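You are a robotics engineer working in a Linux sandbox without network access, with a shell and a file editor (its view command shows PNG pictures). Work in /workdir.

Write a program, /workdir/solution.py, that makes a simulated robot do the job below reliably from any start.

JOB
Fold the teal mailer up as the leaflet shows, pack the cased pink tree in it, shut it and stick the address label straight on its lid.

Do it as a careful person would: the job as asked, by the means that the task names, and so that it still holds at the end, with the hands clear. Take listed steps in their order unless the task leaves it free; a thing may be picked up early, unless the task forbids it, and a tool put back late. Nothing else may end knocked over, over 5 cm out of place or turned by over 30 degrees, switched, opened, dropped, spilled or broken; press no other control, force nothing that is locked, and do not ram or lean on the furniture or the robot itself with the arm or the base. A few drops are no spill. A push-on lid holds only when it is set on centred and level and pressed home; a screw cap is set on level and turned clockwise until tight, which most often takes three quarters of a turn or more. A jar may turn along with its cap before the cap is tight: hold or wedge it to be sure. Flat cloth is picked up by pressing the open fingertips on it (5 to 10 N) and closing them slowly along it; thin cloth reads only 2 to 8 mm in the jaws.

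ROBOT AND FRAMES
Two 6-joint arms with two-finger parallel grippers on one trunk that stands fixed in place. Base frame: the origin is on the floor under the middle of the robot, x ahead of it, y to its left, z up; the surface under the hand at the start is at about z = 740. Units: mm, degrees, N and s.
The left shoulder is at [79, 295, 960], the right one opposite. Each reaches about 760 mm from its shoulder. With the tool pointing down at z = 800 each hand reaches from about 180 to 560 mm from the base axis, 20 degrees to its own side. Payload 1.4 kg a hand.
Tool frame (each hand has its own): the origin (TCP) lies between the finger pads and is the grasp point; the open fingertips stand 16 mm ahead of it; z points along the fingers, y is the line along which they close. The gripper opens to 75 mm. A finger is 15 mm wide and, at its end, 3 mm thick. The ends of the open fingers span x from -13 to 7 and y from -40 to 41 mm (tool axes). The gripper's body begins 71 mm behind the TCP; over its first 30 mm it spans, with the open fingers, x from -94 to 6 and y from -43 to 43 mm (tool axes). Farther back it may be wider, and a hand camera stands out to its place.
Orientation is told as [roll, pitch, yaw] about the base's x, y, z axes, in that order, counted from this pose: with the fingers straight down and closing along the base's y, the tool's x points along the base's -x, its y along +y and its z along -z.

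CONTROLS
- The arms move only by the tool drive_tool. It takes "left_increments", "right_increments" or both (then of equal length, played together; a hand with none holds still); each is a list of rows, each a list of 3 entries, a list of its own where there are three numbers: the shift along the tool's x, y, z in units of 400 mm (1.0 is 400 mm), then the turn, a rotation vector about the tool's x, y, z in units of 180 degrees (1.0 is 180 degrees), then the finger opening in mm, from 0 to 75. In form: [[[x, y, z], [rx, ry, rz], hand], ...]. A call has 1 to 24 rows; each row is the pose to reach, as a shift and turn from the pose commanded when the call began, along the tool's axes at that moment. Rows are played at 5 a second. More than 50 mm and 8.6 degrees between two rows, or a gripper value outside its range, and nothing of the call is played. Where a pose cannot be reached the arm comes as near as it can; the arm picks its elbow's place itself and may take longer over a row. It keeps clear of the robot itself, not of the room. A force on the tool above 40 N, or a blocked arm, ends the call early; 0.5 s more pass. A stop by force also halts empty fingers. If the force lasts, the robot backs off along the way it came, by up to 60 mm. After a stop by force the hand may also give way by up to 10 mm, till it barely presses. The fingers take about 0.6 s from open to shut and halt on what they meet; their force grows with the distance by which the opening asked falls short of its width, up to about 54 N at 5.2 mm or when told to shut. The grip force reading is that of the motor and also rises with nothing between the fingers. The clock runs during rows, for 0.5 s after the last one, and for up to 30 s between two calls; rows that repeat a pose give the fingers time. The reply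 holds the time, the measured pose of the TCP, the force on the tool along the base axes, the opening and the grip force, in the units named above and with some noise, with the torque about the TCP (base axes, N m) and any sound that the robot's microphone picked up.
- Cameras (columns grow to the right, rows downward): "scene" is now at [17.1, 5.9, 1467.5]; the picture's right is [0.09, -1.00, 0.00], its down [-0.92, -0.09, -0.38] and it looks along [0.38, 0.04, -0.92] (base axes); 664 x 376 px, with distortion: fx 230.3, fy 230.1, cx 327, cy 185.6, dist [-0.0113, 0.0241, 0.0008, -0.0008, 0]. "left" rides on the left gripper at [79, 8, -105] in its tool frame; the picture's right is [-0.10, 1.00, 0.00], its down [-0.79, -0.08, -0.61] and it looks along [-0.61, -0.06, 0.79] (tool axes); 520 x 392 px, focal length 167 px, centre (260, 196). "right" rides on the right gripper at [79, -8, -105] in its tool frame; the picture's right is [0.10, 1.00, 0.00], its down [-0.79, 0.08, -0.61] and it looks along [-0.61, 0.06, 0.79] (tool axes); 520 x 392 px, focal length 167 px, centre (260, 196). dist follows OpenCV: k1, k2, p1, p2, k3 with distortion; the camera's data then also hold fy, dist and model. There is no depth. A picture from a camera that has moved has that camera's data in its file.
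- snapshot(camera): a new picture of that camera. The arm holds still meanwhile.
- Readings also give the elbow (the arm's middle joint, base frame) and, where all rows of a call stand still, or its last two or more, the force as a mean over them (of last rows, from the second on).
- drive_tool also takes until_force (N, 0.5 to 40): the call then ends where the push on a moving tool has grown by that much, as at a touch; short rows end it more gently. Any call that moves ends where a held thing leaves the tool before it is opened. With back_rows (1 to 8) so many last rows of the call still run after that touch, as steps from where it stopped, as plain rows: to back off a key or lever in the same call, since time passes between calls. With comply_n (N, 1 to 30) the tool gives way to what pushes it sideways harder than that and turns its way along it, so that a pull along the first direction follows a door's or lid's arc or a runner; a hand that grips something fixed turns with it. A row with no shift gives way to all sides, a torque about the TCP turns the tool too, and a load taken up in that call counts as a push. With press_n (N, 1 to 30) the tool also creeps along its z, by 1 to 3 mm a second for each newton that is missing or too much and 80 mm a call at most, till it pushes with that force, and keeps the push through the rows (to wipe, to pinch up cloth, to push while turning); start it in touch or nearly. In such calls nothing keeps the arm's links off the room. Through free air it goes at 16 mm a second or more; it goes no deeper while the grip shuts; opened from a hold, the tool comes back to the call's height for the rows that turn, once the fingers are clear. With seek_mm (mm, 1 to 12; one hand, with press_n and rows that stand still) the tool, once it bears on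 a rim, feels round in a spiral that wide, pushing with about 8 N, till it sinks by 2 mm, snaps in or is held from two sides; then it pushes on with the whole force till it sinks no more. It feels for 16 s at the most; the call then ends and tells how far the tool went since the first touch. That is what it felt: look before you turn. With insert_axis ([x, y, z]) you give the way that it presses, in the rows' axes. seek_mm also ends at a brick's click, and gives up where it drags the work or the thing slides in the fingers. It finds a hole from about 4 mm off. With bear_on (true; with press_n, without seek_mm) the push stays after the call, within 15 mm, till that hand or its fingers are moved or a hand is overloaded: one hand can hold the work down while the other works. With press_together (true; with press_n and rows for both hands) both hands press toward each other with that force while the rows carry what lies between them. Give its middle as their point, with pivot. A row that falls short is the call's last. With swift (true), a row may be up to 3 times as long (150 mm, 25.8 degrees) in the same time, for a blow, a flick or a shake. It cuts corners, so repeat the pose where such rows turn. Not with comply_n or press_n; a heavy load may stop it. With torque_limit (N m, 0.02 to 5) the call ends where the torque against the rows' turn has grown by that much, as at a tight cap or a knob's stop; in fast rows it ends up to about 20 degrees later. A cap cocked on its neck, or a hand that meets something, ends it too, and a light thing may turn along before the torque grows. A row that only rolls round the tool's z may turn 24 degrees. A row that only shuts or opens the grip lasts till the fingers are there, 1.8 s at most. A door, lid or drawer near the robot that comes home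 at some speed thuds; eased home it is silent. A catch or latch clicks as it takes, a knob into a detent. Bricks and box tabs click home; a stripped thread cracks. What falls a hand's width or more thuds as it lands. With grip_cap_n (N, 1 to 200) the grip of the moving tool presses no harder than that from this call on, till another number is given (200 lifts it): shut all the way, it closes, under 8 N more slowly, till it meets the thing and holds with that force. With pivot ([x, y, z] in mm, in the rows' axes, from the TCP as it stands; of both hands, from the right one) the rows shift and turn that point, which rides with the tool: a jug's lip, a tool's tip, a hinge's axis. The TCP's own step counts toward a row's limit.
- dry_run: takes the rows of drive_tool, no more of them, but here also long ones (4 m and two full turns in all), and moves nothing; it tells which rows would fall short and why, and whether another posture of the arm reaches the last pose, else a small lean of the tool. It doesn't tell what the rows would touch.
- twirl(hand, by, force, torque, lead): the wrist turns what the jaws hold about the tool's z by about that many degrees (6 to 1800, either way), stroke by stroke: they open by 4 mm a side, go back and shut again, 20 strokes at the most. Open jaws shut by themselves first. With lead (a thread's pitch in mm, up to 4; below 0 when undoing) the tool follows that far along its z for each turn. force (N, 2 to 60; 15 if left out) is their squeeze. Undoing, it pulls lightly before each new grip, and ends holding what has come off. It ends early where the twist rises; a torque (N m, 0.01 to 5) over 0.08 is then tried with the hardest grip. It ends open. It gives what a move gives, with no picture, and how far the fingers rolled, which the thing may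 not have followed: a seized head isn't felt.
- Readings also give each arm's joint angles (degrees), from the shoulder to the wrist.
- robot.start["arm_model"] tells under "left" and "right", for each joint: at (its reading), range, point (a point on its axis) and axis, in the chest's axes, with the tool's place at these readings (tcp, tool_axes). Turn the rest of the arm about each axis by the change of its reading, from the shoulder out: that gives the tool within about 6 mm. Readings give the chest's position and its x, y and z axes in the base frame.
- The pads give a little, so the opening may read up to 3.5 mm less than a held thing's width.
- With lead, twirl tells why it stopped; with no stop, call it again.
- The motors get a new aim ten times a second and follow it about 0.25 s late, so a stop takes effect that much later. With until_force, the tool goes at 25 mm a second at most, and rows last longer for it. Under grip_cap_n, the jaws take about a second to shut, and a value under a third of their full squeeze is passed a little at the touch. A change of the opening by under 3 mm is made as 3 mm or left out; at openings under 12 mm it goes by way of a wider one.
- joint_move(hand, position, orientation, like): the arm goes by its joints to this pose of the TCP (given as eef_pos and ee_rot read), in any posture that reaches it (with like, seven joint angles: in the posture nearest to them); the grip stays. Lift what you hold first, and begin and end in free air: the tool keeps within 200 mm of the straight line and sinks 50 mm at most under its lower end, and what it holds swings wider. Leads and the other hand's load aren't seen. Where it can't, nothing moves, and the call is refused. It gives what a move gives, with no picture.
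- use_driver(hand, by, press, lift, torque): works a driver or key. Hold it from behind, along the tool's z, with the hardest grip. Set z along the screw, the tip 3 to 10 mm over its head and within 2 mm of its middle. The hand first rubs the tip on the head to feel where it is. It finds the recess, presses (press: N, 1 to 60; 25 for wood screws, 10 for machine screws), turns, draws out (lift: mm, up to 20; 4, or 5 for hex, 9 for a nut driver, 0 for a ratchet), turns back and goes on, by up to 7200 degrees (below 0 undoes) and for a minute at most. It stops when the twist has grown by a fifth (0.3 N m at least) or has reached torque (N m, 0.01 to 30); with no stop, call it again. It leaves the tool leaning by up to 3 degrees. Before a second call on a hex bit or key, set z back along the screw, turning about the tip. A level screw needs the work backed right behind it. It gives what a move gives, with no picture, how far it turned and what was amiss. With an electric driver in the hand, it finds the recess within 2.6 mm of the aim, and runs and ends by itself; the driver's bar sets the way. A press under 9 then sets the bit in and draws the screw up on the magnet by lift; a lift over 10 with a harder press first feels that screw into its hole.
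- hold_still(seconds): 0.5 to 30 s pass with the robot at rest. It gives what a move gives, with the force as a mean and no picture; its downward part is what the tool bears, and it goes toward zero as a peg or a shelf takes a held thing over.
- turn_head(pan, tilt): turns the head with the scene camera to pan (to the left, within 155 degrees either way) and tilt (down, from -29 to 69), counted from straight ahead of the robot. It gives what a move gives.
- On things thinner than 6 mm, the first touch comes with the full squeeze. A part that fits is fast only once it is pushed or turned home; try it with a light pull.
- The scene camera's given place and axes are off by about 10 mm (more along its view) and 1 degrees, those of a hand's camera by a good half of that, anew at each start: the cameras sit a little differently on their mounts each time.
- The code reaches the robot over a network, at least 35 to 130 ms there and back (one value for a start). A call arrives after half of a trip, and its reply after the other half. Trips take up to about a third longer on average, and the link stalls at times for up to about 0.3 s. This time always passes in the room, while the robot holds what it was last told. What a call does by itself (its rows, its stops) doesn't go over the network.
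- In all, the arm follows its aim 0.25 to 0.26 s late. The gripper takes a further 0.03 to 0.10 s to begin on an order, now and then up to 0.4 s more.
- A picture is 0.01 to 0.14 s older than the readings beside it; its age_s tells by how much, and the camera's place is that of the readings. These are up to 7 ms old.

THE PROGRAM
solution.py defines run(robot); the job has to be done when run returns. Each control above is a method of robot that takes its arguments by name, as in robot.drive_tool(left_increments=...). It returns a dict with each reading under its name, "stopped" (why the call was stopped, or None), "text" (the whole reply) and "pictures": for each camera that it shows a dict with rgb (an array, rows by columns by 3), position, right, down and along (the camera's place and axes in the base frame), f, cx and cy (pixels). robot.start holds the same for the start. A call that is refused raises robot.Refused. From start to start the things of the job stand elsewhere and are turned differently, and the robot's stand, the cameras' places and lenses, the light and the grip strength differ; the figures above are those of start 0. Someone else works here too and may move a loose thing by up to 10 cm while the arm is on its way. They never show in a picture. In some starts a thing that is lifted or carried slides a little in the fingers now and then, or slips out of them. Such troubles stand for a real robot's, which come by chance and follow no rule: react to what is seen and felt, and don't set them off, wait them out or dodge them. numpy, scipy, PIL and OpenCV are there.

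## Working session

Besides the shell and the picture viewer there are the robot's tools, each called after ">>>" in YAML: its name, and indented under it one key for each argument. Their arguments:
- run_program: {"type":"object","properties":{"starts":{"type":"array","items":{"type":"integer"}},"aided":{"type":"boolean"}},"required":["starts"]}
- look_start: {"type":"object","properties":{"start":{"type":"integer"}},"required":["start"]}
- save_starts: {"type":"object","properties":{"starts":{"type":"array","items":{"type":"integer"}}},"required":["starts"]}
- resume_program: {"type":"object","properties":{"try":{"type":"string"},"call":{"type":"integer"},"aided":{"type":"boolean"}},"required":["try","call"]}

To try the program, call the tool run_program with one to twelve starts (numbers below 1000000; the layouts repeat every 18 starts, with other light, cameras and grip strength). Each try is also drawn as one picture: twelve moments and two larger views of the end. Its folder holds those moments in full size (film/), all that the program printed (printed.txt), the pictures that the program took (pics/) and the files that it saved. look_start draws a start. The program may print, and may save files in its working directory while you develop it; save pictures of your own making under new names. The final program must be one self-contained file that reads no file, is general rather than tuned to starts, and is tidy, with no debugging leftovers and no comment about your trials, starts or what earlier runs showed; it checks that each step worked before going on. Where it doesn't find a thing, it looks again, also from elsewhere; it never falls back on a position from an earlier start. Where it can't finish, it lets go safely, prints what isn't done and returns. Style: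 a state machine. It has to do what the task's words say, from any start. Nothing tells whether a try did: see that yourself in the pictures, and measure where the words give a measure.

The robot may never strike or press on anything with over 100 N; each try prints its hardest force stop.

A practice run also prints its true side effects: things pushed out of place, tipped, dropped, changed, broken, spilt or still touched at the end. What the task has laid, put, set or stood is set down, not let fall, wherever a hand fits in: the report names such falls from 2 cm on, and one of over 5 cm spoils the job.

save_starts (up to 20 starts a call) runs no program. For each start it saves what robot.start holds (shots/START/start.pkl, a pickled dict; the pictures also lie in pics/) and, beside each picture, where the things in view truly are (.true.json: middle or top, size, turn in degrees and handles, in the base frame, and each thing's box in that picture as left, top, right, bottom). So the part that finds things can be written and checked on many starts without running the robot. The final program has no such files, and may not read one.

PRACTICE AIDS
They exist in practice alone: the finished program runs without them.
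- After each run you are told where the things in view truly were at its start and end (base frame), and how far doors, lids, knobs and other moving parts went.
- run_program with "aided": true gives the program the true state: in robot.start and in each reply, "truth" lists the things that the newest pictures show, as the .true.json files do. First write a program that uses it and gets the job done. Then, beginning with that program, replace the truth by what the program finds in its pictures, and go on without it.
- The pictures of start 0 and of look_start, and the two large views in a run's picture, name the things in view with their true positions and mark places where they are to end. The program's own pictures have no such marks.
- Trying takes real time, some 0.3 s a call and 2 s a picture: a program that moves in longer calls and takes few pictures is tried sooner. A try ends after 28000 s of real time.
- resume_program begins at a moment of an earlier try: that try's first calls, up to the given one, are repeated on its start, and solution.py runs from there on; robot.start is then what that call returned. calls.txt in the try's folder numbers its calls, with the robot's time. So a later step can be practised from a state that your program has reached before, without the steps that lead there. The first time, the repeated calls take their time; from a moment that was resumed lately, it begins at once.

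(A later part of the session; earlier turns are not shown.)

```bash
cd /workdir; wc -l src/*.py; cat src/l_job.py
```

```text
   237 src/a_geom.py
   102 src/b_mailer.py
   312 src/c_sight.py
   100 src/d_belief.py
   193 src/dd_room.py
   354 src/e_body.py
   227 src/f_plan.py
   305 src/g_paths.py
   353 src/h_hands.py
   133 src/i_case.py
   211 src/j_mover.py
   103 src/k_label.py
   319 src/l_job.py
  2949 total
from collections import Counter
from functools import partial
from k_label import *

# ---------------------------------------------------------------------------
# The state machine
# ---------------------------------------------------------------------------

SHUT = {'lid': 90.5, 'back': 90.5, 'tuck': 89, 'left wing': 89, 'right wing': 89}


def on_side(side, angles):
    """Crease angles that are written for the left side, by their names on this one."""
    return {PANELS[SAME_SIDE[side][INDEX[name]]].name: angle for name, angle in angles.items()}


class State:
    """A state's work tells whether it has succeeded; then the next state follows. Otherwise the machine stays,
    or goes back to do the states named in `redo` once more, until the state's tries are used up. From a sequel
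    it goes back to the fold before, if that has come undone."""

    def __init__(self, name, work, tries=12, redo=(), sequel=False, optional=False):
        self.name, self.work, self.tries = name, work, tries
        self.redo, self.sequel, self.optional = redo, sequel, optional


class Fold(State):
    """A hand acts along a path until the first crease of those that it leaves bent has come far enough (a second
    figure is for the sum of the first two). Firm creases stay as they are from then on. With `loose`, the act itself
    tightens a hold that moves a wall."""

    def __init__(self, name, makers, act, leaves, enough, side=None, holds=(), firm=False, loose=False, **more):
        super().__init__(name, self.fold, **more)
        self.makers, self.act, self.leaves, self.enough = makers, act, leaves, np.ravel(enough)
        self.sides, self.holds, self.firm, self.loose = [side] if side else list(SIDE), holds, firm, loose

    def outcome(self, side=None):
        return on_side(side or self.sides[0], self.leaves)

    def reached(self, folds):
        return all(np.cumsum([folds[INDEX[name]] for name in self.outcome()])[:len(self.enough)] >= self.enough)

    def options(self, folds):
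        paths = [(side, make(folds[SAME_SIDE[side]])) for side in self.sides for make in self.makers]
        return [Option(side, side, path, folds, self.holds) for side, path in paths if path]

    def fold(self, job):
        belief = job.belief
        if self.reached(belief.folds) and self.name not in job.redo:
            return True
        job.redo.discard(self.name)
        plan = job.arrange(lambda: self.options(belief.folds), job.outlook())
        hoped = self.outcome(plan.side)
        before = {name: belief.fold(name) for name in hoped}
        bends = plan.path.folds.max(0)[SAME_SIDE[plan.side]]
        sprung = {name: max(before[name], rest_angle(bends[INDEX[name]])) for name in hoped}
        if not self.firm:
            crease = PANELS[SAME_SIDE[plan.side][plan.path.crease]].name
            hoped[crease] = min(hoped[crease], sprung[crease])
        job.doubts = [before, {name: (before[name] + hoped[name]) / 2 for name in hoped}, sprung, hoped]
        if plan.holder:
            job.hold(plan.holder, self.loose and not belief.locked[plan.holder.path.crease])
        with job.trying(plan):
            felt = self.act(job, plan)
        for name, angle in (sprung if felt is False else hoped).items():
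            belief.expect_fold(name, angle, 1 if felt else 6)
        belief.expect_box(job.drift(plan.holder) @ belief.box if plan.holder else None, 2, 1.2)
        guesses = [] if felt else job.doubts[:3] + job.doubts[3:] * (felt is False)
        seen = job.look(plan.hand, guesses=guesses).good
        if plan.holder:
            with suppress(Trouble):
                job.park(plan.hand)
            job.leave(plan.holder)
        if self.firm and felt is None and not seen:
            job.review(guesses)
        if self.firm and felt is not False and self.reached(belief.folds):
            guesses = []
            for name, angle in hoped.items():
                belief.lock_fold(name, angle)
        job.review(guesses)
        job.doubts = []
        return self.reached(belief.folds)


class Job(Labeller):
    def __init__(self, robot):
        super().__init__(robot)
        self.index, self.failures, self.doubts, self.redo = 0, Counter(), [], set()

    def run(self):
        while self.index < len(STATES):
            state = STATES[self.index]
            try:
                worked = state.work(self)
            except Trouble as trouble:
                print(f'{state.name}: {trouble}')
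                worked = False
                self.recover()
            if not worked:
                self.failures[state.name] += 1
                self.mishaps.append(spot(self.belief.box))
            spent = self.failures[state.name] >= state.tries
            if worked or spent and state.optional:
                self.index, self.shunned, self.mishaps = self.index + 1, [], []
            elif spent:
                print('Not done:', '; '.join(state.name for state in STATES[self.index:]))
                return
            elif state.redo:
                self.index, self.redo = [state.name for state in STATES].index(state.redo[0]), set(state.redo)
            elif state.sequel and not STATES[self.index - 1].reached(self.belief.folds):
                self.index -= 1
        print('The mailer is folded, packed, shut and labelled.')

    def recover(self):
        """Let go, first with the hand that presses less, and see how things stand."""
        for hand in sorted(SIDE, key=lambda hand: -self.arms[hand].force[2]):
            self.back_off(hand)
            with suppress(Trouble):
                self.park(hand)
        self.belief.expect_box(None, 6, 4)
        with suppress(Trouble):
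            self.review(self.doubts)
        self.doubts = []

    def outlook(self):
        """The options of the next few folds, for the creases as they will then stand."""
        folds = self.belief.folds
        for i, state in enumerate(STATES[self.index:self.index + 6]):
            if isinstance(state, Fold) and not state.reached(folds):
                if i:
                    yield state.options(folds)
                folds = creased(folds, **state.outcome())

    def mount_cameras(self):
        """Find where the hands' cameras sit."""
        for hand, s in SIDE.items():
            arm, best = self.arms[hand], 0
            for y, pitch in ((250, -45), (150, -25), (330, -10)):
                if best < 0.8:
                    self.travel(hand, posed((420, s * y, 1020), pitch=pitch))
                    shots = []
                    for gap in (0, 40, 75):
                        self.grip(hand, gap)
                        shots.append((self.snapshot(hand), arm.opening))
                    mount, share = fit_mount(arm.given_mount, shots)
                    if share > best:
                        arm.mount, best = mount, share
            self.park(hand)
            if best < 0.5:
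                return False
        return True

    def survey(self):
        """Find the mailer, and look at it from many sides, which shows how the arms truly stand."""
        view, camera = self.overview()
        self.room = Room(view, camera)
        self.belief.expect_box(find_mailer(view, camera, self.belief.folds, self.both_arms()), 8, 4)
        if not self.look(views={'scene': view}).good:
            return False
        middle = apply(self.belief.box, (30, 0, 0))
        for hand, s in SIDE.items():
            for x, y, z, yaw, pitch, roll in ((20, 60, 150, -20, -10, 0), (-20, 60, 110, -80, -15, 20),
                                              (0, 30, 100, -80, -15, -25), (20, 40, 90, 30, -10, -20),
                                              (30, 0, 80, -20, -30, 25), (-40, 90, 90, -120, 0, 0)):
                poses = posed(middle + (x, s * y, z) + grid((0, 50, 100), (0, s * 70), (0, 40)), s * yaw, pitch, s * roll)
                q = self.belief.joints(hand, poses)
                fine = (joint_margin(q) > 5) & (self.clearance(hand, q, 75).min(-1) > 15)
                if fine.any():
                    self.travel(hand, poses[fine.argmax()], 75)
                    self.look(hand)
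            self.park(hand)
        self.review()
        self.room = Room(*self.overview())
        for name in FINDERS:
            if getattr(self.room, name) is None:
                self.seek(name)
        return self.room.tree is not None and self.room.feeder is not None

    def clear_table(self):
        """Set the case aside, if that makes room for the work."""
        if self.room.tree is None and not self.seek('tree'):
            return False
        places = self.lay_bys()
        self.set_aside(places[self.remoteness(places) > self.remoteness(self.room.tree) + 50])
        return True

    def seat_side(self, side):
        """A side that has closed without a click is pressed home."""
        if not self.clicked:
            plan = self.arrange(lambda: [Option(hand, side, side_press(self.folds(side)), self.belief.folds)
                                         for hand in SIDE])
            with self.trying(plan):
                self.press_home(plan)
            self.belief.expect_box(None, 2, 1)
            self.review()
        seated, self.clicked = self.clicked, False
        if seated:
            for name, angle in on_side(side, CLOSED_SIDE).items():
                self.belief.lock_fold(name, angle)
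        return seated

    def packed(self):
        view, camera = self.overview()
        near = spot(self.belief.box @ PACKED) + grid(*2 * [np.arange(-24, 25, 8)], (-10, 0, 10, 170, 180, 190))
        return TREE_IN_MAILER.find(Tints(view), camera, near) is not None

    def pack(self):
        """A case that will not go in from where it lies is first brought to a handier place."""
        if not self.packed():
            if not self.seek('tree'):
                return False
            if len(self.mishaps) % 2:
                places = self.lay_bys()
                self.set_aside(places[np.argsort(norm(places[:, :2, 3] - HANDY))])
            path = partial(case_path, target=PACKED)
            self.arrange(lambda: self.deliveries('tree', path, 2, self.belief.folds), self.outlook())
            self.move_case(self.belief.box @ PACKED)
            self.belief.expect_box(None, 2, 1)
            self.review()
        self.room.tree = None
        return self.packed()

    def line_up(self):
        """Once it is shut the mailer cannot be steered, so it has to lie well for the label too."""
        def jobs():
            shut = creased(self.belief.folds, **SHUT)
            return STATES[self.index + 1].options(self.belief.folds), self.deliveries('feeder', label_path, 5, shut)

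        def fine():
            return all(self.cast(options, self.belief.box, -0.5) for options in jobs())

        if not fine():
            first, second = jobs()
            self.bring(self.best_spot(first, [second]))
        return fine()

    def label_on_lid(self):
        """The pose of the label on the lid, in the mailer's frame, or None."""
        view, camera = self.overview()
        near = spot(self.belief.box @ STUCK) + grid(*2 * [np.arange(-32, 33, 8)], np.arange(-20, 21, 10))
        found = LABEL_ON_LID.find(Tints(view), camera, near)
        return None if found is None else shift(0, 0, WALL) @ inv(self.belief.box) @ found

    def fetch_label(self):
        if self.holds_label() or self.label_on_lid() is not None:
            return True
        seen = self.see_label() if self.room.feeder is not None else None
        if seen is None:
            self.seek('feeder')
            return False
        self.room.feeder = seen
        plan = self.errand('feeder', label_path, 5)
        if plan is None:
            self.park_both()
            plan = self.errand('feeder', label_path, 5)
        if plan is None:
            raise Trouble('no hand can bring the label')
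        with self.trying(plan):
            self.take_label(plan)
        return self.holds_label()

    def stick_label(self):
        if self.holds_label():
            self.lay_label(self.carrier)
        return self.label_on_lid() is not None

    def smooth(self):
        folds, label = self.belief.folds, self.label_on_lid()
        if label is None:
            return False
        plan = self.cast([Option(hand, 'left', dab_path(folds, label), folds) for hand in SIDE], self.belief.box, -2)
        if plan is None:
            raise Trouble('no hand can press on the label')
        with self.trying(plan):
            self.dab(plan)
        self.review()
        return self.label_on_lid() is not None


def back_rolls(last):
    """A maker for rolls of the back wall up to an angle, while that is a gain."""
    return lambda folds: back_roll(folds, last) if rest_angle(last) > folds[INDEX['back']] + 12 else None


ANY_HOLD = [partial(fingertip_hold, gap=gap) for gap in (64, 44, 0)] + [front_hold]
CLOSED_SIDE = {'left inner': 100, 'left top': 80, 'left outer': 89.6, 'left front ear': 89.5, 'left back ear': 89.5,
               'front': 89, 'back': 85.5}
STATES = [
    State('find where the cameras sit', Job.mount_cameras, tries=2),
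    State('survey the table', Job.survey),
    State('make room', Job.clear_table, tries=3, optional=True),
    *[Fold(f'lift the {side} edge', [side_pinch], Job.pinch, {'left inner': 24}, 14, side) for side in SIDE],
    Fold('crease the front wall', [front_pinch], Job.pinch, {'front': 40}, 31, holds=ANY_HOLD),
    Fold('raise the front wall', [front_roll], Job.roll, {'front': 79}, 66, sequel=True),
    Fold('crease the back wall', [back_pinch], Job.pinch, {'back': 12}, 8, holds=ANY_HOLD),
    Fold('raise the back wall', [back_rolls(last) for last in (138, 126, 114)], partial(Job.roll, stiffness=3.4),
         {'back': 74, 'lid': 3, 'left wing': 5}, 52, holds=ANY_HOLD, sequel=True),
    *[Fold(f'fold in the {side} {wall} ear', [partial(ear_poke, wall=wall)], partial(Job.poke, stiffness=1.7),
           {f'left {wall} ear': 79}, 66, side, ANY_HOLD) for side in SIDE for wall in ('back', 'front')],
    *[state for side in SIDE for state in (
        Fold(f'crease the top of the {side} side', [top_roll], Job.roll_top,
             {'left top': 52, 'left inner': 20, 'left outer': 24}, (20, 54), side, [front_hold]),
        Fold(f'close the {side} side', [side_close], Job.close_side, CLOSED_SIDE, 92, side, [side_hold], firm=True,
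             loose=True),
        State(f'press the {side} side home', partial(Job.seat_side, side=side), redo=[f'close the {side} side']))],
    State('pack the tree', Job.pack),
    Fold('bend the tuck flap', [tuck_poke], partial(Job.poke, stiffness=3.5), {'tuck': 66}, 56, holds=[wing_hold]),
    *[Fold(f'bend the {side} wing', [wing_poke], partial(Job.poke, stiffness=3), {'left wing': 89}, 76, side,
           [tuck_hold], firm=True) for side in SIDE],
    State('line the mailer up', Job.line_up, tries=3, optional=True),
    Fold('shut the lid', [lid_close], Job.close_lid, SHUT, 82, firm=True,
         redo=['bend the left wing', 'bend the right wing']),
    State('take the label', Job.fetch_label),
    State('lay the label on the lid', Job.stick_label, tries=4, redo=['take the label']),
    State('press the label down', Job.smooth)]


def run(robot):
    Job(robot).run()
```

```bash
cd /workdir; cat runs/118_start150/printed.txt | cut -c1-260 | head -80; ls runs | tail -30
```

```text
0-16 [0] find where the cameras sit: True |  | box 447 -77 -4 est 0 0 0 21s 150M
16-41 [1] survey the table: True |  | box 447 -77 -4 est 445 -82 -5 46s 377M
  case to [586. 220. 135.] [579.0, 228.0, 760.0]
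41-60 [2] make room: True |  | box 447 -77 -4 est 446 -82 -5 31s 377M
  use ll 3 [[0, -25, -2], [0, -25, 47]] at [446. -82.  -5.] 0s
  STOP 82 stopped in row 3 (left hand): the held thing left the tool; the commanded pose is now the measured one
60-90 [3] lift the left edge: True | Linner ?/24 | box 447 -79 -4 est 446 -84 -5 59s 377M
  use rr 2 [[0, -1, 2], [0, -1, -47]] at [446. -84.  -5.] 0s
  STOP 112 stopped in row 3 (right hand): the held thing left the tool; the commanded pose is now the measured one
90-120 [4] lift the right edge: True | Rinner 24/25 | box 448 -77 -4 est 446 -83 -5 59s 377M
  spot [ 440. -100.   50.] 17s
  advance 142 6 False [ 441. -101.   38.] 59s
  advance 161 2 True [ 442. -100.   49.] 26s
  use ll 2 [[-90, -10, 3], [-90, -10, -47]] hold bottom 64 5 at [ 443. -101.   49.] 120s
  STOP 195 stopped in row 4 (left hand): the held thing left the tool; the commanded pose is now the measured one
120-205 [5] crease the front wall: False | front 23/23 | box 447 -94 49 est 443 -100 48 228s 468M
  use ll 2 [[-90, -17, 3], [-90, -17, -47]] hold bottom 64 6 at [ 443. -100.   48.] 1s
  STOP 231 stopped in row 3 (left hand): the held thing left the tool; the commanded pose is now the measured one
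  STOP 232 stopped in row 1 (left hand): the held thing left the tool; the commanded pose is now the measured one
205-242 [5] crease the front wall: True | front 41/43 | box 448 -94 49 est 444 -99 48 107s 468M
  use ll 15 [[-90, -35, 15], [-90, -35, 4]] at [444. -99.  48.] 0s
242-260 [6] raise the front wall: True | front 81/82 | box 453 -100 50 est 449 -105 49 72s 468M
  use ll 2 [[-86, -5, -2], [-86, -5, 47]] hold bottom 64 6 at [ 449. -105.   49.] 1s
260-296 [7] crease the back wall: True | back ?/14 | box 453 -100 50 est 449 -103 49 99s 468M
  use ll 6 [[-49, -36, -71], [-88, -75, -12]] hold bottom 0 6 at [ 449. -103.   49.] 1s
296-332 [8] raise the back wall: True | back ?/68 | box 450 -101 51 est 448 -105 51 112s 468M
  use ll 2 [[-45, -10, -60], [0, -30, -50]] hold bottom 64 6 at [ 448. -105.   51.] 2s
332-362 [9] fold in the left back ear: True | back ?/61 Lbear ?/80 | box 450 -101 51 est 446 -107 50 76s 468M
  use ll 2 [[-165, 10, 30], [-165, -30, 50]] hold bottom 64 6 at [ 446. -107.   50.] 2s
362-393 [10] fold in the left front ear: True | front 76/79 Lfear ?/76 | box 450 -101 51 est 445 -107 50 81s 468M
  spot [380. -40. -10.] 5s
  advance 407 7 True [380. -40. -10.] 38s
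  use rr 0 [[-30, 40, 10], [-30, 0, 40]] hold bottom 64 6 at [378. -40. -10.] 54s
393-442 [11] fold in the right back ear: True | Rbear ?/79 | box 381 -37 -9 est 378 -40 -10 120s 468M
  use rr 1 [[105, -20, -30], [60, -50, 30]] hold bottom 64 6 at [378. -40. -10.] 2s
442-470 [12] fold in the right front ear: True | front ?/76 Rfear ?/80 Rbear 77/78 | box 382 -37 -9 est 378 -40 -10 82s 468M
  use ll 2 [[0, -16, -58], [0, -16, 2]] hold front 26 3 at [378. -40. -10.] 0s
470-513 [13] crease the top of the left side: True | front ?/82 Louter ?/25 Ltop ?/52 Linner ?/21 Rbear 77/81 | box 379 -37 -9 est 376 -41 -10 175s 468M
  spot [ 460. -120.  -10.] 3s
  advance 524 5 True [ 460. -120.  -10.] 26s
  use ll 6 [[0, -40, -42], [0, -40, 0]] hold left back ear 26 3 at [ 462. -118.  -10.] 35s
   fit 550 left 0.57 207
  STOP 564 stopped in row 1 (left hand): the held thing left the tool; the commanded pose is now the measured one
  STOP 575 stopped in row 2 (left hand): the force on the tool passed its limit at 40 N (the readings are from after the stop); the commanded pose is now the measured one
513-575 [14] close the left side: TROUBLE | front 82/84 back ?/90 tuck ?/3 Lfear 90/106 Lbear 90/77 Louter 90/51 Ltop 65/52 Linner 106/14 Rfear 80/95 Rbear 79/102 Rinner 24/14 | box 466 -114 -7 TILT 2 est 462 -127 -9 167s 468M
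close the left side: a move ended early: stopped in row 2 (left hand): the force on the tool passed its limit at 40 N (the readings are from after the stop); the commanded pose is now the measured one
  use ll 14 [[0, -30, -42], [0, -30, 0]] hold left back ear 26 4 at [ 492. -107.   -6.] 0s
587-656 [14] close the left side: False | back ?/75 lid ?/-7 Lfear ?/76 Linner ?/63 Lwing ?/-5 Rfear 80/80 Rbear ?/77 Rinner 24/27 | box 498 -98 -6 est 494 -106 -8 221s 468M
  spot [500.  20. -10.] 3s
  advance 671 5 True [500.  20. -10.] 37s
  use ll 16 [[0, -30, -42], [0, -30, 0]] hold left back ear 26 4 at [502.  19. -10.] 48s
656-741 [14] close the left side: True | lid ?/-3 tuck ?/-0 Lfear ?/104 Lbear ?/102 Ltop 48/52 Linner ?/109 | box 501 36 -9 est 501 29 -11 270s 468M
  use ll 12 [[90, 4, 0], [90, 4, 0]] at [501.  29. -11.] 0s
741-756 [15] press the left side home: False | front ?/79 back ?/71 tuck ?/-4 Lfear ?/98 Lbear ?/108 Ltop 44/52 Linner ?/61 | box 500 33 -9 est 499 26 -10 32s 468M
  use ll 7 [[0, -40, -42], [0, -40, 0]] hold left back ear 26 5 at [499.  26. -10.] 0s
756-826 [14] close the left side: True | tuck ?/-0 Lfear ?/104 Lbear ?/38 Ltop 49/52 Linner 64/106 Lwing ?/-1 | box 493 42 -7 est 493 35 -8 220s 468M
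  use ll 15 [[90, 4, 0], [90, 4, 0]] at [493.  35.  -8.] 0s
826-844 [15] press the left side home: False | Lfear 78/90 Lbear ?/79 Ltop 44/52 Linner 68/60 Lwing ?/-4 | box 492 40 -7 est 492 33 -8 29s 468M
  use ll 7 [[0, -40, -42], [0, -40, 0]] hold left back ear 26 5 at [492.  33.  -8.] 0s
  STOP 881 stopped in row 3 (left hand): the held thing left the tool; the commanded pose is now the measured one
   fit 909 left 0.58 234
844-917 [14] close the left side: False | Lfear 79/93 Ltop 48/52 Linner 64/63 Lwing ?/-1 | box 481 61 -4 est 481 54 -6 227s 468M
  spot [ 480. -100.  -10.] 2s
  advance 935 6 True [ 480. -100.  -10.] 41s
  use ll 16 [[0, -40, -42], [0, -40, 0]] hold left back ear 26 5 at [ 483. -100.  -10.] 52s
  STOP 975 stopped in row 3 (left hand): the held thing left the tool; the commanded pose is now the measured one
917-1009 [14] close the left side: False | front ?/84 back ?/89 Lbear ?/88 Louter ?/87 Ltop ?/66 Linner ?/71 Rfear 75/78 | box 482 -83 -8 est 479 -91 -9 265s 468M
  use ll 14 [[0, -40, -42], [0, -40, 0]] hold front 26 6 at [479. -91.  -9.] 0s
1009-1077 [14] close the left side: False | front ?/91 back ?/85 Linner ?/68 | box 478 -78 -7 est 475 -85 -8 260s 468M
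  spot [420. 100.  30.] 3s
  advance 1089 8 True [420. 100.  30.] 32s
  use ll 15 [[0, -20, -42], [0, -20, 0]] hold front 26 0 at [420.  96.  30.] 44s
1077-1162 [14] close the left side: False | front ?/82 back ?/71 Lbear 80/88 Louter 51/50 Linner 63/47 Rbear ?/74 Rinner ?/22 | box 409 107 32 est 409 101 30 285s 468M
  use ll 5 [[0, -30, -42], [0, -30, 0]] hold left back ear 26 5 at [409. 101.  30.] 0s
  STOP 1194 stopped in row 2 (left hand): the held thing left the tool; the commanded pose is now the measured one
  STOP 1195 stopped in row 3 (left hand): the held thing left the tool; the commanded pose is now the measured one
1162-1230 [14] close the left side: False | back ?/87 Lfear ?/106 Lbear 90/113 Louter 90/87 Ltop 71/73 Linner 108/52 | box 401 114 33 est 402 108 32 224s 468M
  spot [460. 180.  20.] 3s
  advance 1248 4 True [460. 180.  20.] 37s
  use ll 12 [[0, -30, -42], [0, -30, 0]] hold front 26 6 at [461. 178.  20.] 47s
111_start36
111_start39
111_start52
111_start79
112_start20
112_start22
112_start23
112_start26
112_start28
112_start54
112_start70
112_start97
113_start45
113_start47
113_start48
113_start49
114_start115
114_start51
114_start53
114_start65
115_start115
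115_start120
115_start131
115_start51
116_start115
117_start120
118_start131
118_start145
118_start150
118_start158
```

```bash
cd /workdir; python3 dev/build.py; wc solution.py; cat src/h_hands.py
```

```text
2955 lines
  2954  17754 149157 solution.py
from g_paths import *

# ---------------------------------------------------------------------------
# Single actions of the hands
# ---------------------------------------------------------------------------

NOBODY = (np.array([[0, 0, 1e4]]), np.zeros(1))
LEVEL = np.array([1, 1, 0])
FOLLOWED = 0.8   # share of a dragging fingertip's way that the card follows


def bending(angles):
    """The share of a full bend's moment that a crease takes on its way from the first of these angles."""
    return (np.maximum(angles - angles[0], 0) / (140 - angles[0])) ** 0.7


class Hands(Body):
    def folds(self, side):
        """The crease angles, with that side named left."""
        return self.belief.folds[SAME_SIDE[side]]

    def park(self, hand):
        """Take a hand out of the way. There, in free air, it shows whether its command is still known."""
        pose = posed((320, 420 * SIDE[hand], 1000), -25 * SIDE[hand], -20)
        for _ in range(2):
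            if norm((self.aim(hand) - pose)[:3, 3]) > 10:
                self.travel(hand, pose)
            if abs(self.arms[hand].goal - self.arms[hand].q).max() > 1.5:
                self.arms[hand].adopt()

    def park_both(self):
        """One arm may be in the other's way."""
        with suppress(Trouble):
            self.park('left')
        self.park('right')
        self.park('left')

    @contextmanager
    def trying(self, plan):
        """A way of turning the hand that runs into trouble is shunned afterwards."""
        try:
            yield
        except Trouble:
            self.shunned.append(plan.local[1])
            raise

    def approach(self, plan, within=1.0):
        """Go to the first pose of a plan, and look from there to place the hand exactly."""
        self.travel(plan.hand, plan.poses[0], plan.path.gaps[0])
        if not self.look(plan.hand).good and not self.look('scene').good:
            raise Trouble('the mailer is not as it should be')
        self.arms[plan.hand].contact = plan.contact
        plan.refresh()
        self.settle(plan.hand, plan.poses[0], within)

    def follow(self, plan, first, last, gap=None, **options):
        gap = plan.path.gaps[first:last] if gap is None else gap
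        return self.go(plan.hand, plan.poses[first:last], gap, **options)

    def bear(self, hand, newtons):
        self.go(hand, self.aim(hand), force=pressing(newtons), rest=1)

    def withdraw(self, hand, distance=30):
        self.go(hand, self.aim(hand) @ shift(0, 0, -distance))

    def hold(self, plan, loose=False):
        """Hold the mailer, by a grip on its card or with the fingertips."""
        if np.ptp(plan.path.gaps):
            self.take_card(plan)
        else:
            self.approach(plan, 4)
        if not loose:
            self.tighten(plan)

    def tighten(self, plan):
        if np.ptp(plan.path.gaps):
            self.follow(plan, 2, 3, gap=0, pace=8, turn=3)
            self.expect_wall(plan, -1, 2)
        else:
            self.follow(plan, 1, 2, pace=8)
        self.bear(plan.hand, plan.path.press)
        plan.place = self.tool(plan.hand)

    def leave(self, plan):
        """End a hold."""
        if np.ptp(plan.path.gaps):
            self.release(plan)
            self.expect_wall(plan, 0, 5)
        else:
            self.let_go(plan.hand)

    def expect_wall(self, plan, stage, sigma):
        """A wall that a hold brings upright stands as at a stage of it."""
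        wall = plan.path.crease
        if not self.belief.locked[wall]:
            self.belief.expect_fold(PANELS[wall].name, plan.path.folds[stage, wall], sigma)

    def back_off(self, hand):
        """Whatever a hand was doing at the card, take its push off, open it and draw it back."""
        arm = self.arms[hand]
        if self.clearance(hand, arm.q, arm.opening)[:2].min() < 15:
            with suppress(Trouble):
                self.go(hand, self.tool(hand), sliding=True)
                gaps = arm.opening + (arm.opening > 1) * np.array([6, 24, 24])
                self.grip(hand, gaps[0], rest=2, grip_cap_n=200)
                self.go(hand, self.aim(hand) @ shift(0, 0, np.array([-7, -18, -45])), gaps, sliding=True, pace=6)

    def lag(self, hand, direction):
        """How far the tool trails its aim along a direction, and the push that would make up for it."""
        arm = self.arms[hand]
        lag = (apply(self.aim(hand), arm.contact) - apply(self.tool(hand), arm.contact)) @ direction
        lever = levers(hand, arm.q, apply(arm.measured, arm.contact)) @ direction
        return lag, lag / (1e3 * lever ** 2 @ (1 / STIFFNESS + np.radians(FLEX)))

    def braced(self, hand, poses, gap, force, holder, **options):
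        """Move a tool. The hand on a holder's plan, if there is one, pushes back; where the mailer gives way
        all the same, the tool goes after it."""
        if not holder or holder.place is None:
            return self.go(hand, poses, gap, force, sliding=True, **options)
        stroke, other = Stroke(self.drift(holder) @ poses, gap, force), holder.hand
        brace = Stroke(len(stroke.poses) * [self.aim(other)],
                       force=pressing(holder.path.press) - holder.path.lever * LEVEL * force)
        self.move({other: brace, hand: stroke}, sliding=True, **options)

    def drift(self, holder):
        """How the mailer has given way under the hand that holds it."""
        return shift(holder.path.lever * LEVEL * (apply(self.tool(holder.hand), PAD) - apply(holder.place, PAD)))

    def strive(self, hand, poses, gaps, pushes, limit=8.0, ways=None, holder=None, bias=0):
        """Follow poses against about these forces along the way; push more or less as the tool trails or leads."""
        arm, extra = self.arms[hand], 0.0
        if ways is None:
            ways = unit(np.diff(apply(np.concatenate([[self.aim(hand)], poses]), arm.contact), axis=0))
        steps = list(zip(poses, np.broadcast_to(gaps, len(poses)), np.broadcast_to(pushes, len(poses)), ways))
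        for i, (pose, gap, push, way) in enumerate(steps):
            for _ in range(4):
                force = np.clip(push + extra, -1, limit)
                self.braced(hand, pose, gap, force * way + bias, holder, pace=10, turn=4, rest=1)
                lag, missing = self.lag(hand, way)
                extra = np.clip(extra + 0.8 * missing, -1 - push, limit - push)
                if lag < (4.5 if i < len(steps) - 1 else 1.2) or force == limit:
                    break
            if norm(apply(self.aim(hand), arm.contact) - apply(self.tool(hand), arm.contact)) > 30:
                raise Trouble(f'the {hand} hand is caught')

    def drag(self, plans, boxes):
        """Slide the mailer through these poses under a fingertip of each hand. The tips slip a little,
        so each part of the way begins with a look."""
        for plan in plans:
            self.hold(plan)
        for i, box in enumerate([*boxes, boxes[-1], boxes[-1]]):
            start, strokes = self.belief.box, {}
            miss = spot(inv(start) @ box)
            tips = np.array([apply(self.tool(plan.hand), TIP) for plan in plans])
            for plan, way in zip(plans, (carry(box @ inv(start), tips) - tips) / FOLLOWED):
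                pose = shift(way) @ nudge(vec(0, 0, 0, 0, 0, miss[2]), apply(self.aim(plan.hand), TIP))
                force = plan.path.press * (0.5 * way / max(norm(way), 8) - (0, 0, 1))
                strokes[plan.hand] = Stroke([self.aim(plan.hand), pose @ self.aim(plan.hand)], force=force)
            if (i >= len(boxes) and norm(miss * (1, 1, 2.5)) < 7
                    or not all(self.can_take(hand, s.poses[1], s.forces[1]) for hand, s in strokes.items())):
                break
            try:
                self.move(strokes, pace=10, turn=3, rest=1)
            finally:
                moved = tips + FOLLOWED * (np.array([apply(self.tool(plan.hand), TIP) for plan in plans]) - tips)
                turn = wrap(atand(*(moved[1] - moved[0])[1::-1]) - atand(*(tips[1] - tips[0])[1::-1]))
                self.belief.expect_box(shift(moved.mean(0)) @ spin(0, 0, turn) @ shift(-tips.mean(0)) @ start, 4, 2.5)
            if not self.look('scene').good and not self.look(*SIDE).good:
                break
        for plan in plans:
            self.let_go(plan.hand)
        self.belief.expect_box(None, 2, 1)

    def let_go(self, hand, height=15):
        """Take the push off a fingertip where it is, and lift it."""
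        here = self.tool(hand)
        self.go(hand, [here, shift(0, 0, height) @ here], rest=1)

    def take_card(self, plan):
        """Shut the fingers on the card at a plan's second pose."""
        self.approach(plan, 2)
        self.follow(plan, 1, 2, pace=10, rest=1)
        self.follow(plan, 1, 2, gap=12, sliding=True, grip_cap_n=45)
        self.follow(plan, 1, 2, gap=0, sliding=True, rest=4)
        if not 1 < self.arms[plan.hand].opening < 9:
            raise Trouble('the fingers have missed the card')

    def release(self, plan):
        """Let go of the card, and draw the hand off it the way it came."""
        hand = plan.hand
        self.go(hand, self.tool(hand))
        self.grip(hand, plan.path.gaps[0], rest=2, grip_cap_n=200)
        self.go(hand, self.aim(hand) @ inv(plan.local[1]) @ plan.local[0])

    def steer(self, plan, boxes):
        """Slide the mailer through these poses by its front wall."""
        self.take_card(plan)
        hold = inv(self.belief.box) @ plan.poses[2]
        self.go(plan.hand, boxes @ hold, pace=15, turn=4, rest=1)
        self.settle(plan.hand)
        self.belief.expect_box(boxes[-1], 4, 3)
        self.release(plan)

    def pinch(self, plan):
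        """Crease a flat panel, so that its edge stands off the table. The jaws close with a small, steady force."""
        hand, arm, path = plan.hand, self.arms[plan.hand], plan.path
        shove = (self.belief.box @ MIRROR[plan.side])[:3, :3] @ path.shove
        across = np.sign(shove @ plan.poses[3, :3, 1]) * plan.poses[:, :3, 1]
        forces = pressing(path.press) + norm(shove) * across
        self.approach(plan, 9)
        self.settle(hand, plan.poses[1])
        self.follow(plan, 2, 3)
        self.bear(hand, path.press)
        self.grip(hand, path.gaps[-1], rest=4, grip_cap_n=7)
        self.braced(hand, plan.poses[3], None, forces[3], plan.holder)
        self.grip(hand, path.gaps[-1], rest=3, grip_cap_n=7 + 0.6 * norm(shove))
        for i in range(4, len(forces)):
            self.braced(hand, plan.poses[i], path.gaps[-1], forces[i], plan.holder, turn=2.5)
            if i < 7 and arm.opening < path.gaps[-1] + 1.5 and norm(shove) > 4:
                break
        else:
            self.wait(3)
        self.braced(hand, self.tool(hand), None, (0, 0, 0), plan.holder)
        self.grip(hand, 75, rest=1, grip_cap_n=200)
        self.go(hand, [shift(0, 0, 10) @ self.tool(hand), plan.poses[0]])

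    def roll(self, plan, stiffness=0):
        """Take a panel between the fingers, bend it over, bring it back to its rest and let go.
        The stiffness is the force that a full bend takes at the plan's point of contact."""
        hand, angles = plan.hand, plan.path.folds[:, plan.path.crease]
        top = angles.argmax() + 1
        self.take_card(plan)
        if stiffness:
            self.strive(hand, plan.poses[2:top], 0, stiffness * bending(angles[2:top]))
        else:
            self.follow(plan, 2, top, gap=0, force=pressing(plan.path.press), pace=15, turn=4)
        self.wait(10)
        self.follow(plan, top, -1, gap=0, pace=15, turn=4)
        self.grip(hand, plan.path.gaps[-1], grip_cap_n=200)
        self.follow(plan, -1, None)

    def poke(self, plan, stiffness):
        """Push a panel round with a fingertip, and ease it back."""
        holder, angles = plan.holder, plan.path.folds[:, plan.path.crease]
        ways = self.tangents(plan, PANELS[plan.path.crease].name)
        self.approach(plan, 2)
        self.strive(plan.hand, plan.poses[1:], 0, stiffness * bending(angles[1:]), 2 * stiffness, ways[1:], holder)
        self.wait(3)
        self.braced(plan.hand, plan.poses[angles > rest_angle(angles[-1]) - 15][::-1], 0, (0, 0, 0), holder, pace=10)
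        self.withdraw(plan.hand, 35)

    def tangents(self, plan, crease):
        """For each stage, the way in which the end of a wall moves as it rises."""
        i = INDEX[crease]
        normals = np.array([folded(folds)[i, :3, 2] for folds in plan.path.folds])
        return normals @ (self.belief.box @ MIRROR[plan.side])[:3, :3].T

    def roll_top(self, plan):
        """The finger has to get all the way under the top, or the inner wall's crease takes the bend."""
        hand, ways = plan.hand, self.tangents(plan, 'left outer')
        inward = -(self.belief.box @ MIRROR[plan.side])[:3, 1]
        self.approach(plan, 9)
        self.settle(hand, plan.poses[1])
        self.look(hand)
        self.follow(plan, 2, 4, pace=8)
        self.strive(hand, plan.poses[4:5], plan.path.gaps[4], 1, 7, [inward])
        if self.lag(hand, inward)[0] > 3.5:
            raise Trouble('the finger has not slid under the side')
        self.follow(plan, 5, 6, gap=0, rest=3, grip_cap_n=200)
        if not 1 < self.arms[hand].opening < 9:
            raise Trouble('the fingers have missed the side')
        self.follow(plan, 6, 10, gap=0, force=pressing(plan.path.press), pace=10, turn=4)
        self.wait(10)
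        self.follow(plan, 10, 12, gap=0, pace=10, turn=4)
        self.strive(hand, plan.poses[12:15], 0, 1.5, 4, ways[12:15])
        self.follow(plan, 15, 16, gap=0, pace=10, turn=4)
        self.grip(hand, plan.path.gaps[-1])
        self.follow(plan, -1, None)

    def close_side(self, plan):
        """Tells if the tabs have clicked home. A wall that is brought upright sets its ear down on the side,
        which has to be steep by then, or it locks under the ear."""
        hand, gaps, ways = plan.hand, plan.path.gaps, self.tangents(plan, 'left outer')
        inward, down, extra = ways[8], pressing(1), 0.0

        def reach(stage, gap, force, rest=2, **options):
            self.braced(hand, plan.poses[stage], gap, force, plan.holder, pace=8, turn=4, rest=rest, **options)

        self.approach(plan, 3)
        self.follow(plan, 1, 2, pace=10, rest=1)
        self.settle(hand, within=2)
        for i in (2, 3):
            self.follow(plan, i, i + 1, pace=8, rest=2)
        slopes, pushes = plan.path.folds[:, INDEX['left outer']], np.r_[5 * [0], 1.2, 3 * [1.8]]
        steep = np.clip(np.argmax(slopes > 52), 5, 7) + 1
        self.strive(hand, plan.poses[4:steep], 75, pushes[4:steep], 4, ways[4:steep], plan.holder)
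        if plan.holder.place is None:
            self.tighten(plan.holder)
            self.belief.expect_fold(f'{plan.side} outer', slopes[steep - 1], 6)
            self.look(hand)
        self.strive(hand, plan.poses[steep:9], 75, pushes[steep:], 4, ways[steep:9], plan.holder)
        for i, push in zip(range(8, 15), (0, 0, 0, 1, 2, 2.5, 2.5)):
            for attempt in range(4):
                gap = gaps[i - 1] if attempt == 0 and i > 11 else gaps[i]
                reach(i, gap, (0.8 if push else 1.2) * inward + (push + extra) * down, grip_cap_n=25 if push else 12)
                lag, missing = self.lag(hand, down)
                extra = np.clip(extra + 0.8 * missing, -push - 3 * (i == 8), 8)
                if lag < 3 + 2 * (i < 11) and (lag > -5 or i > 8) and gap == gaps[i]:
                    break
            if lag > 14 or i < 12 and self.arms[hand].opening > gap + 11:
                raise Trouble('the side is jammed')
        for squeeze in (14, 10, 18):
            reach(15, 22, 2 * down)
            self.grip(hand, 0, rest=6, grip_cap_n=20)
            reach(16, 0, 0 * down, 4)
            if not self.clicked and self.arms[hand].opening < 13:
                self.grip(hand, 0, rest=4, grip_cap_n=squeeze)
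                reach(17, 0, 16 * down)
                reach(18, 0, 19 * down, 3)
            if self.clicked:
                break
            self.go(hand, self.tool(hand), 22, sliding=True)
        self.go(hand, self.tool(hand), sliding=True)
        gap = 24 if self.clicked else 66
        self.grip(hand, 24, rest=2, grip_cap_n=200)
        self.braced(hand, [plan.poses[17], plan.poses[19], shift(0, 0, gap) @ plan.poses[19]], (24, gap, gap),
                    (0, 0, 0), plan.holder, pace=10)
        return self.clicked

    def press_home(self, plan):
        """Press ever harder on a side whose tabs stand in their slots, until they click."""
        self.approach(plan)
        self.follow(plan, 1, 2, pace=8, rest=1)
        for share in (0.3, 0.6, 0.8, 1):
            if not self.clicked:
                self.bear(plan.hand, share * plan.path.press)
        self.let_go(plan.hand)

    def close_lid(self, plan):
        hand, gaps, ways = plan.hand, plan.path.gaps, self.tangents(plan, 'lid')
        inward = np.cross(ways, self.belief.box[:3, 1])
        self.approach(plan, 9)
        self.settle(hand, plan.poses[1])
        self.strive(hand, plan.poses[2:5], gaps[2:5], (2, 3.5, 4.5), 9, inward[2:5])
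        for i, push in zip(range(5, 10), (3.5, 2.8, 2, 1.2, 0.8)):
            self.strive(hand, plan.poses[i:i + 1], gaps[i], 1.3, 5, ways[i:i + 1], bias=push * inward[i])
        for i in (10, 11):
            self.follow(plan, i, i + 1, force=2.5 * ways[i], sliding=True, pace=5, turn=4, rest=1)
        for share in (0.4, 1):
            self.follow(plan, 12, 13, force=pressing(share * plan.path.press), pace=5, rest=2)
        self.wait(10)
        self.follow(plan, 12, 13, rest=1)
        self.follow(plan, 13, None, pace=5)
```

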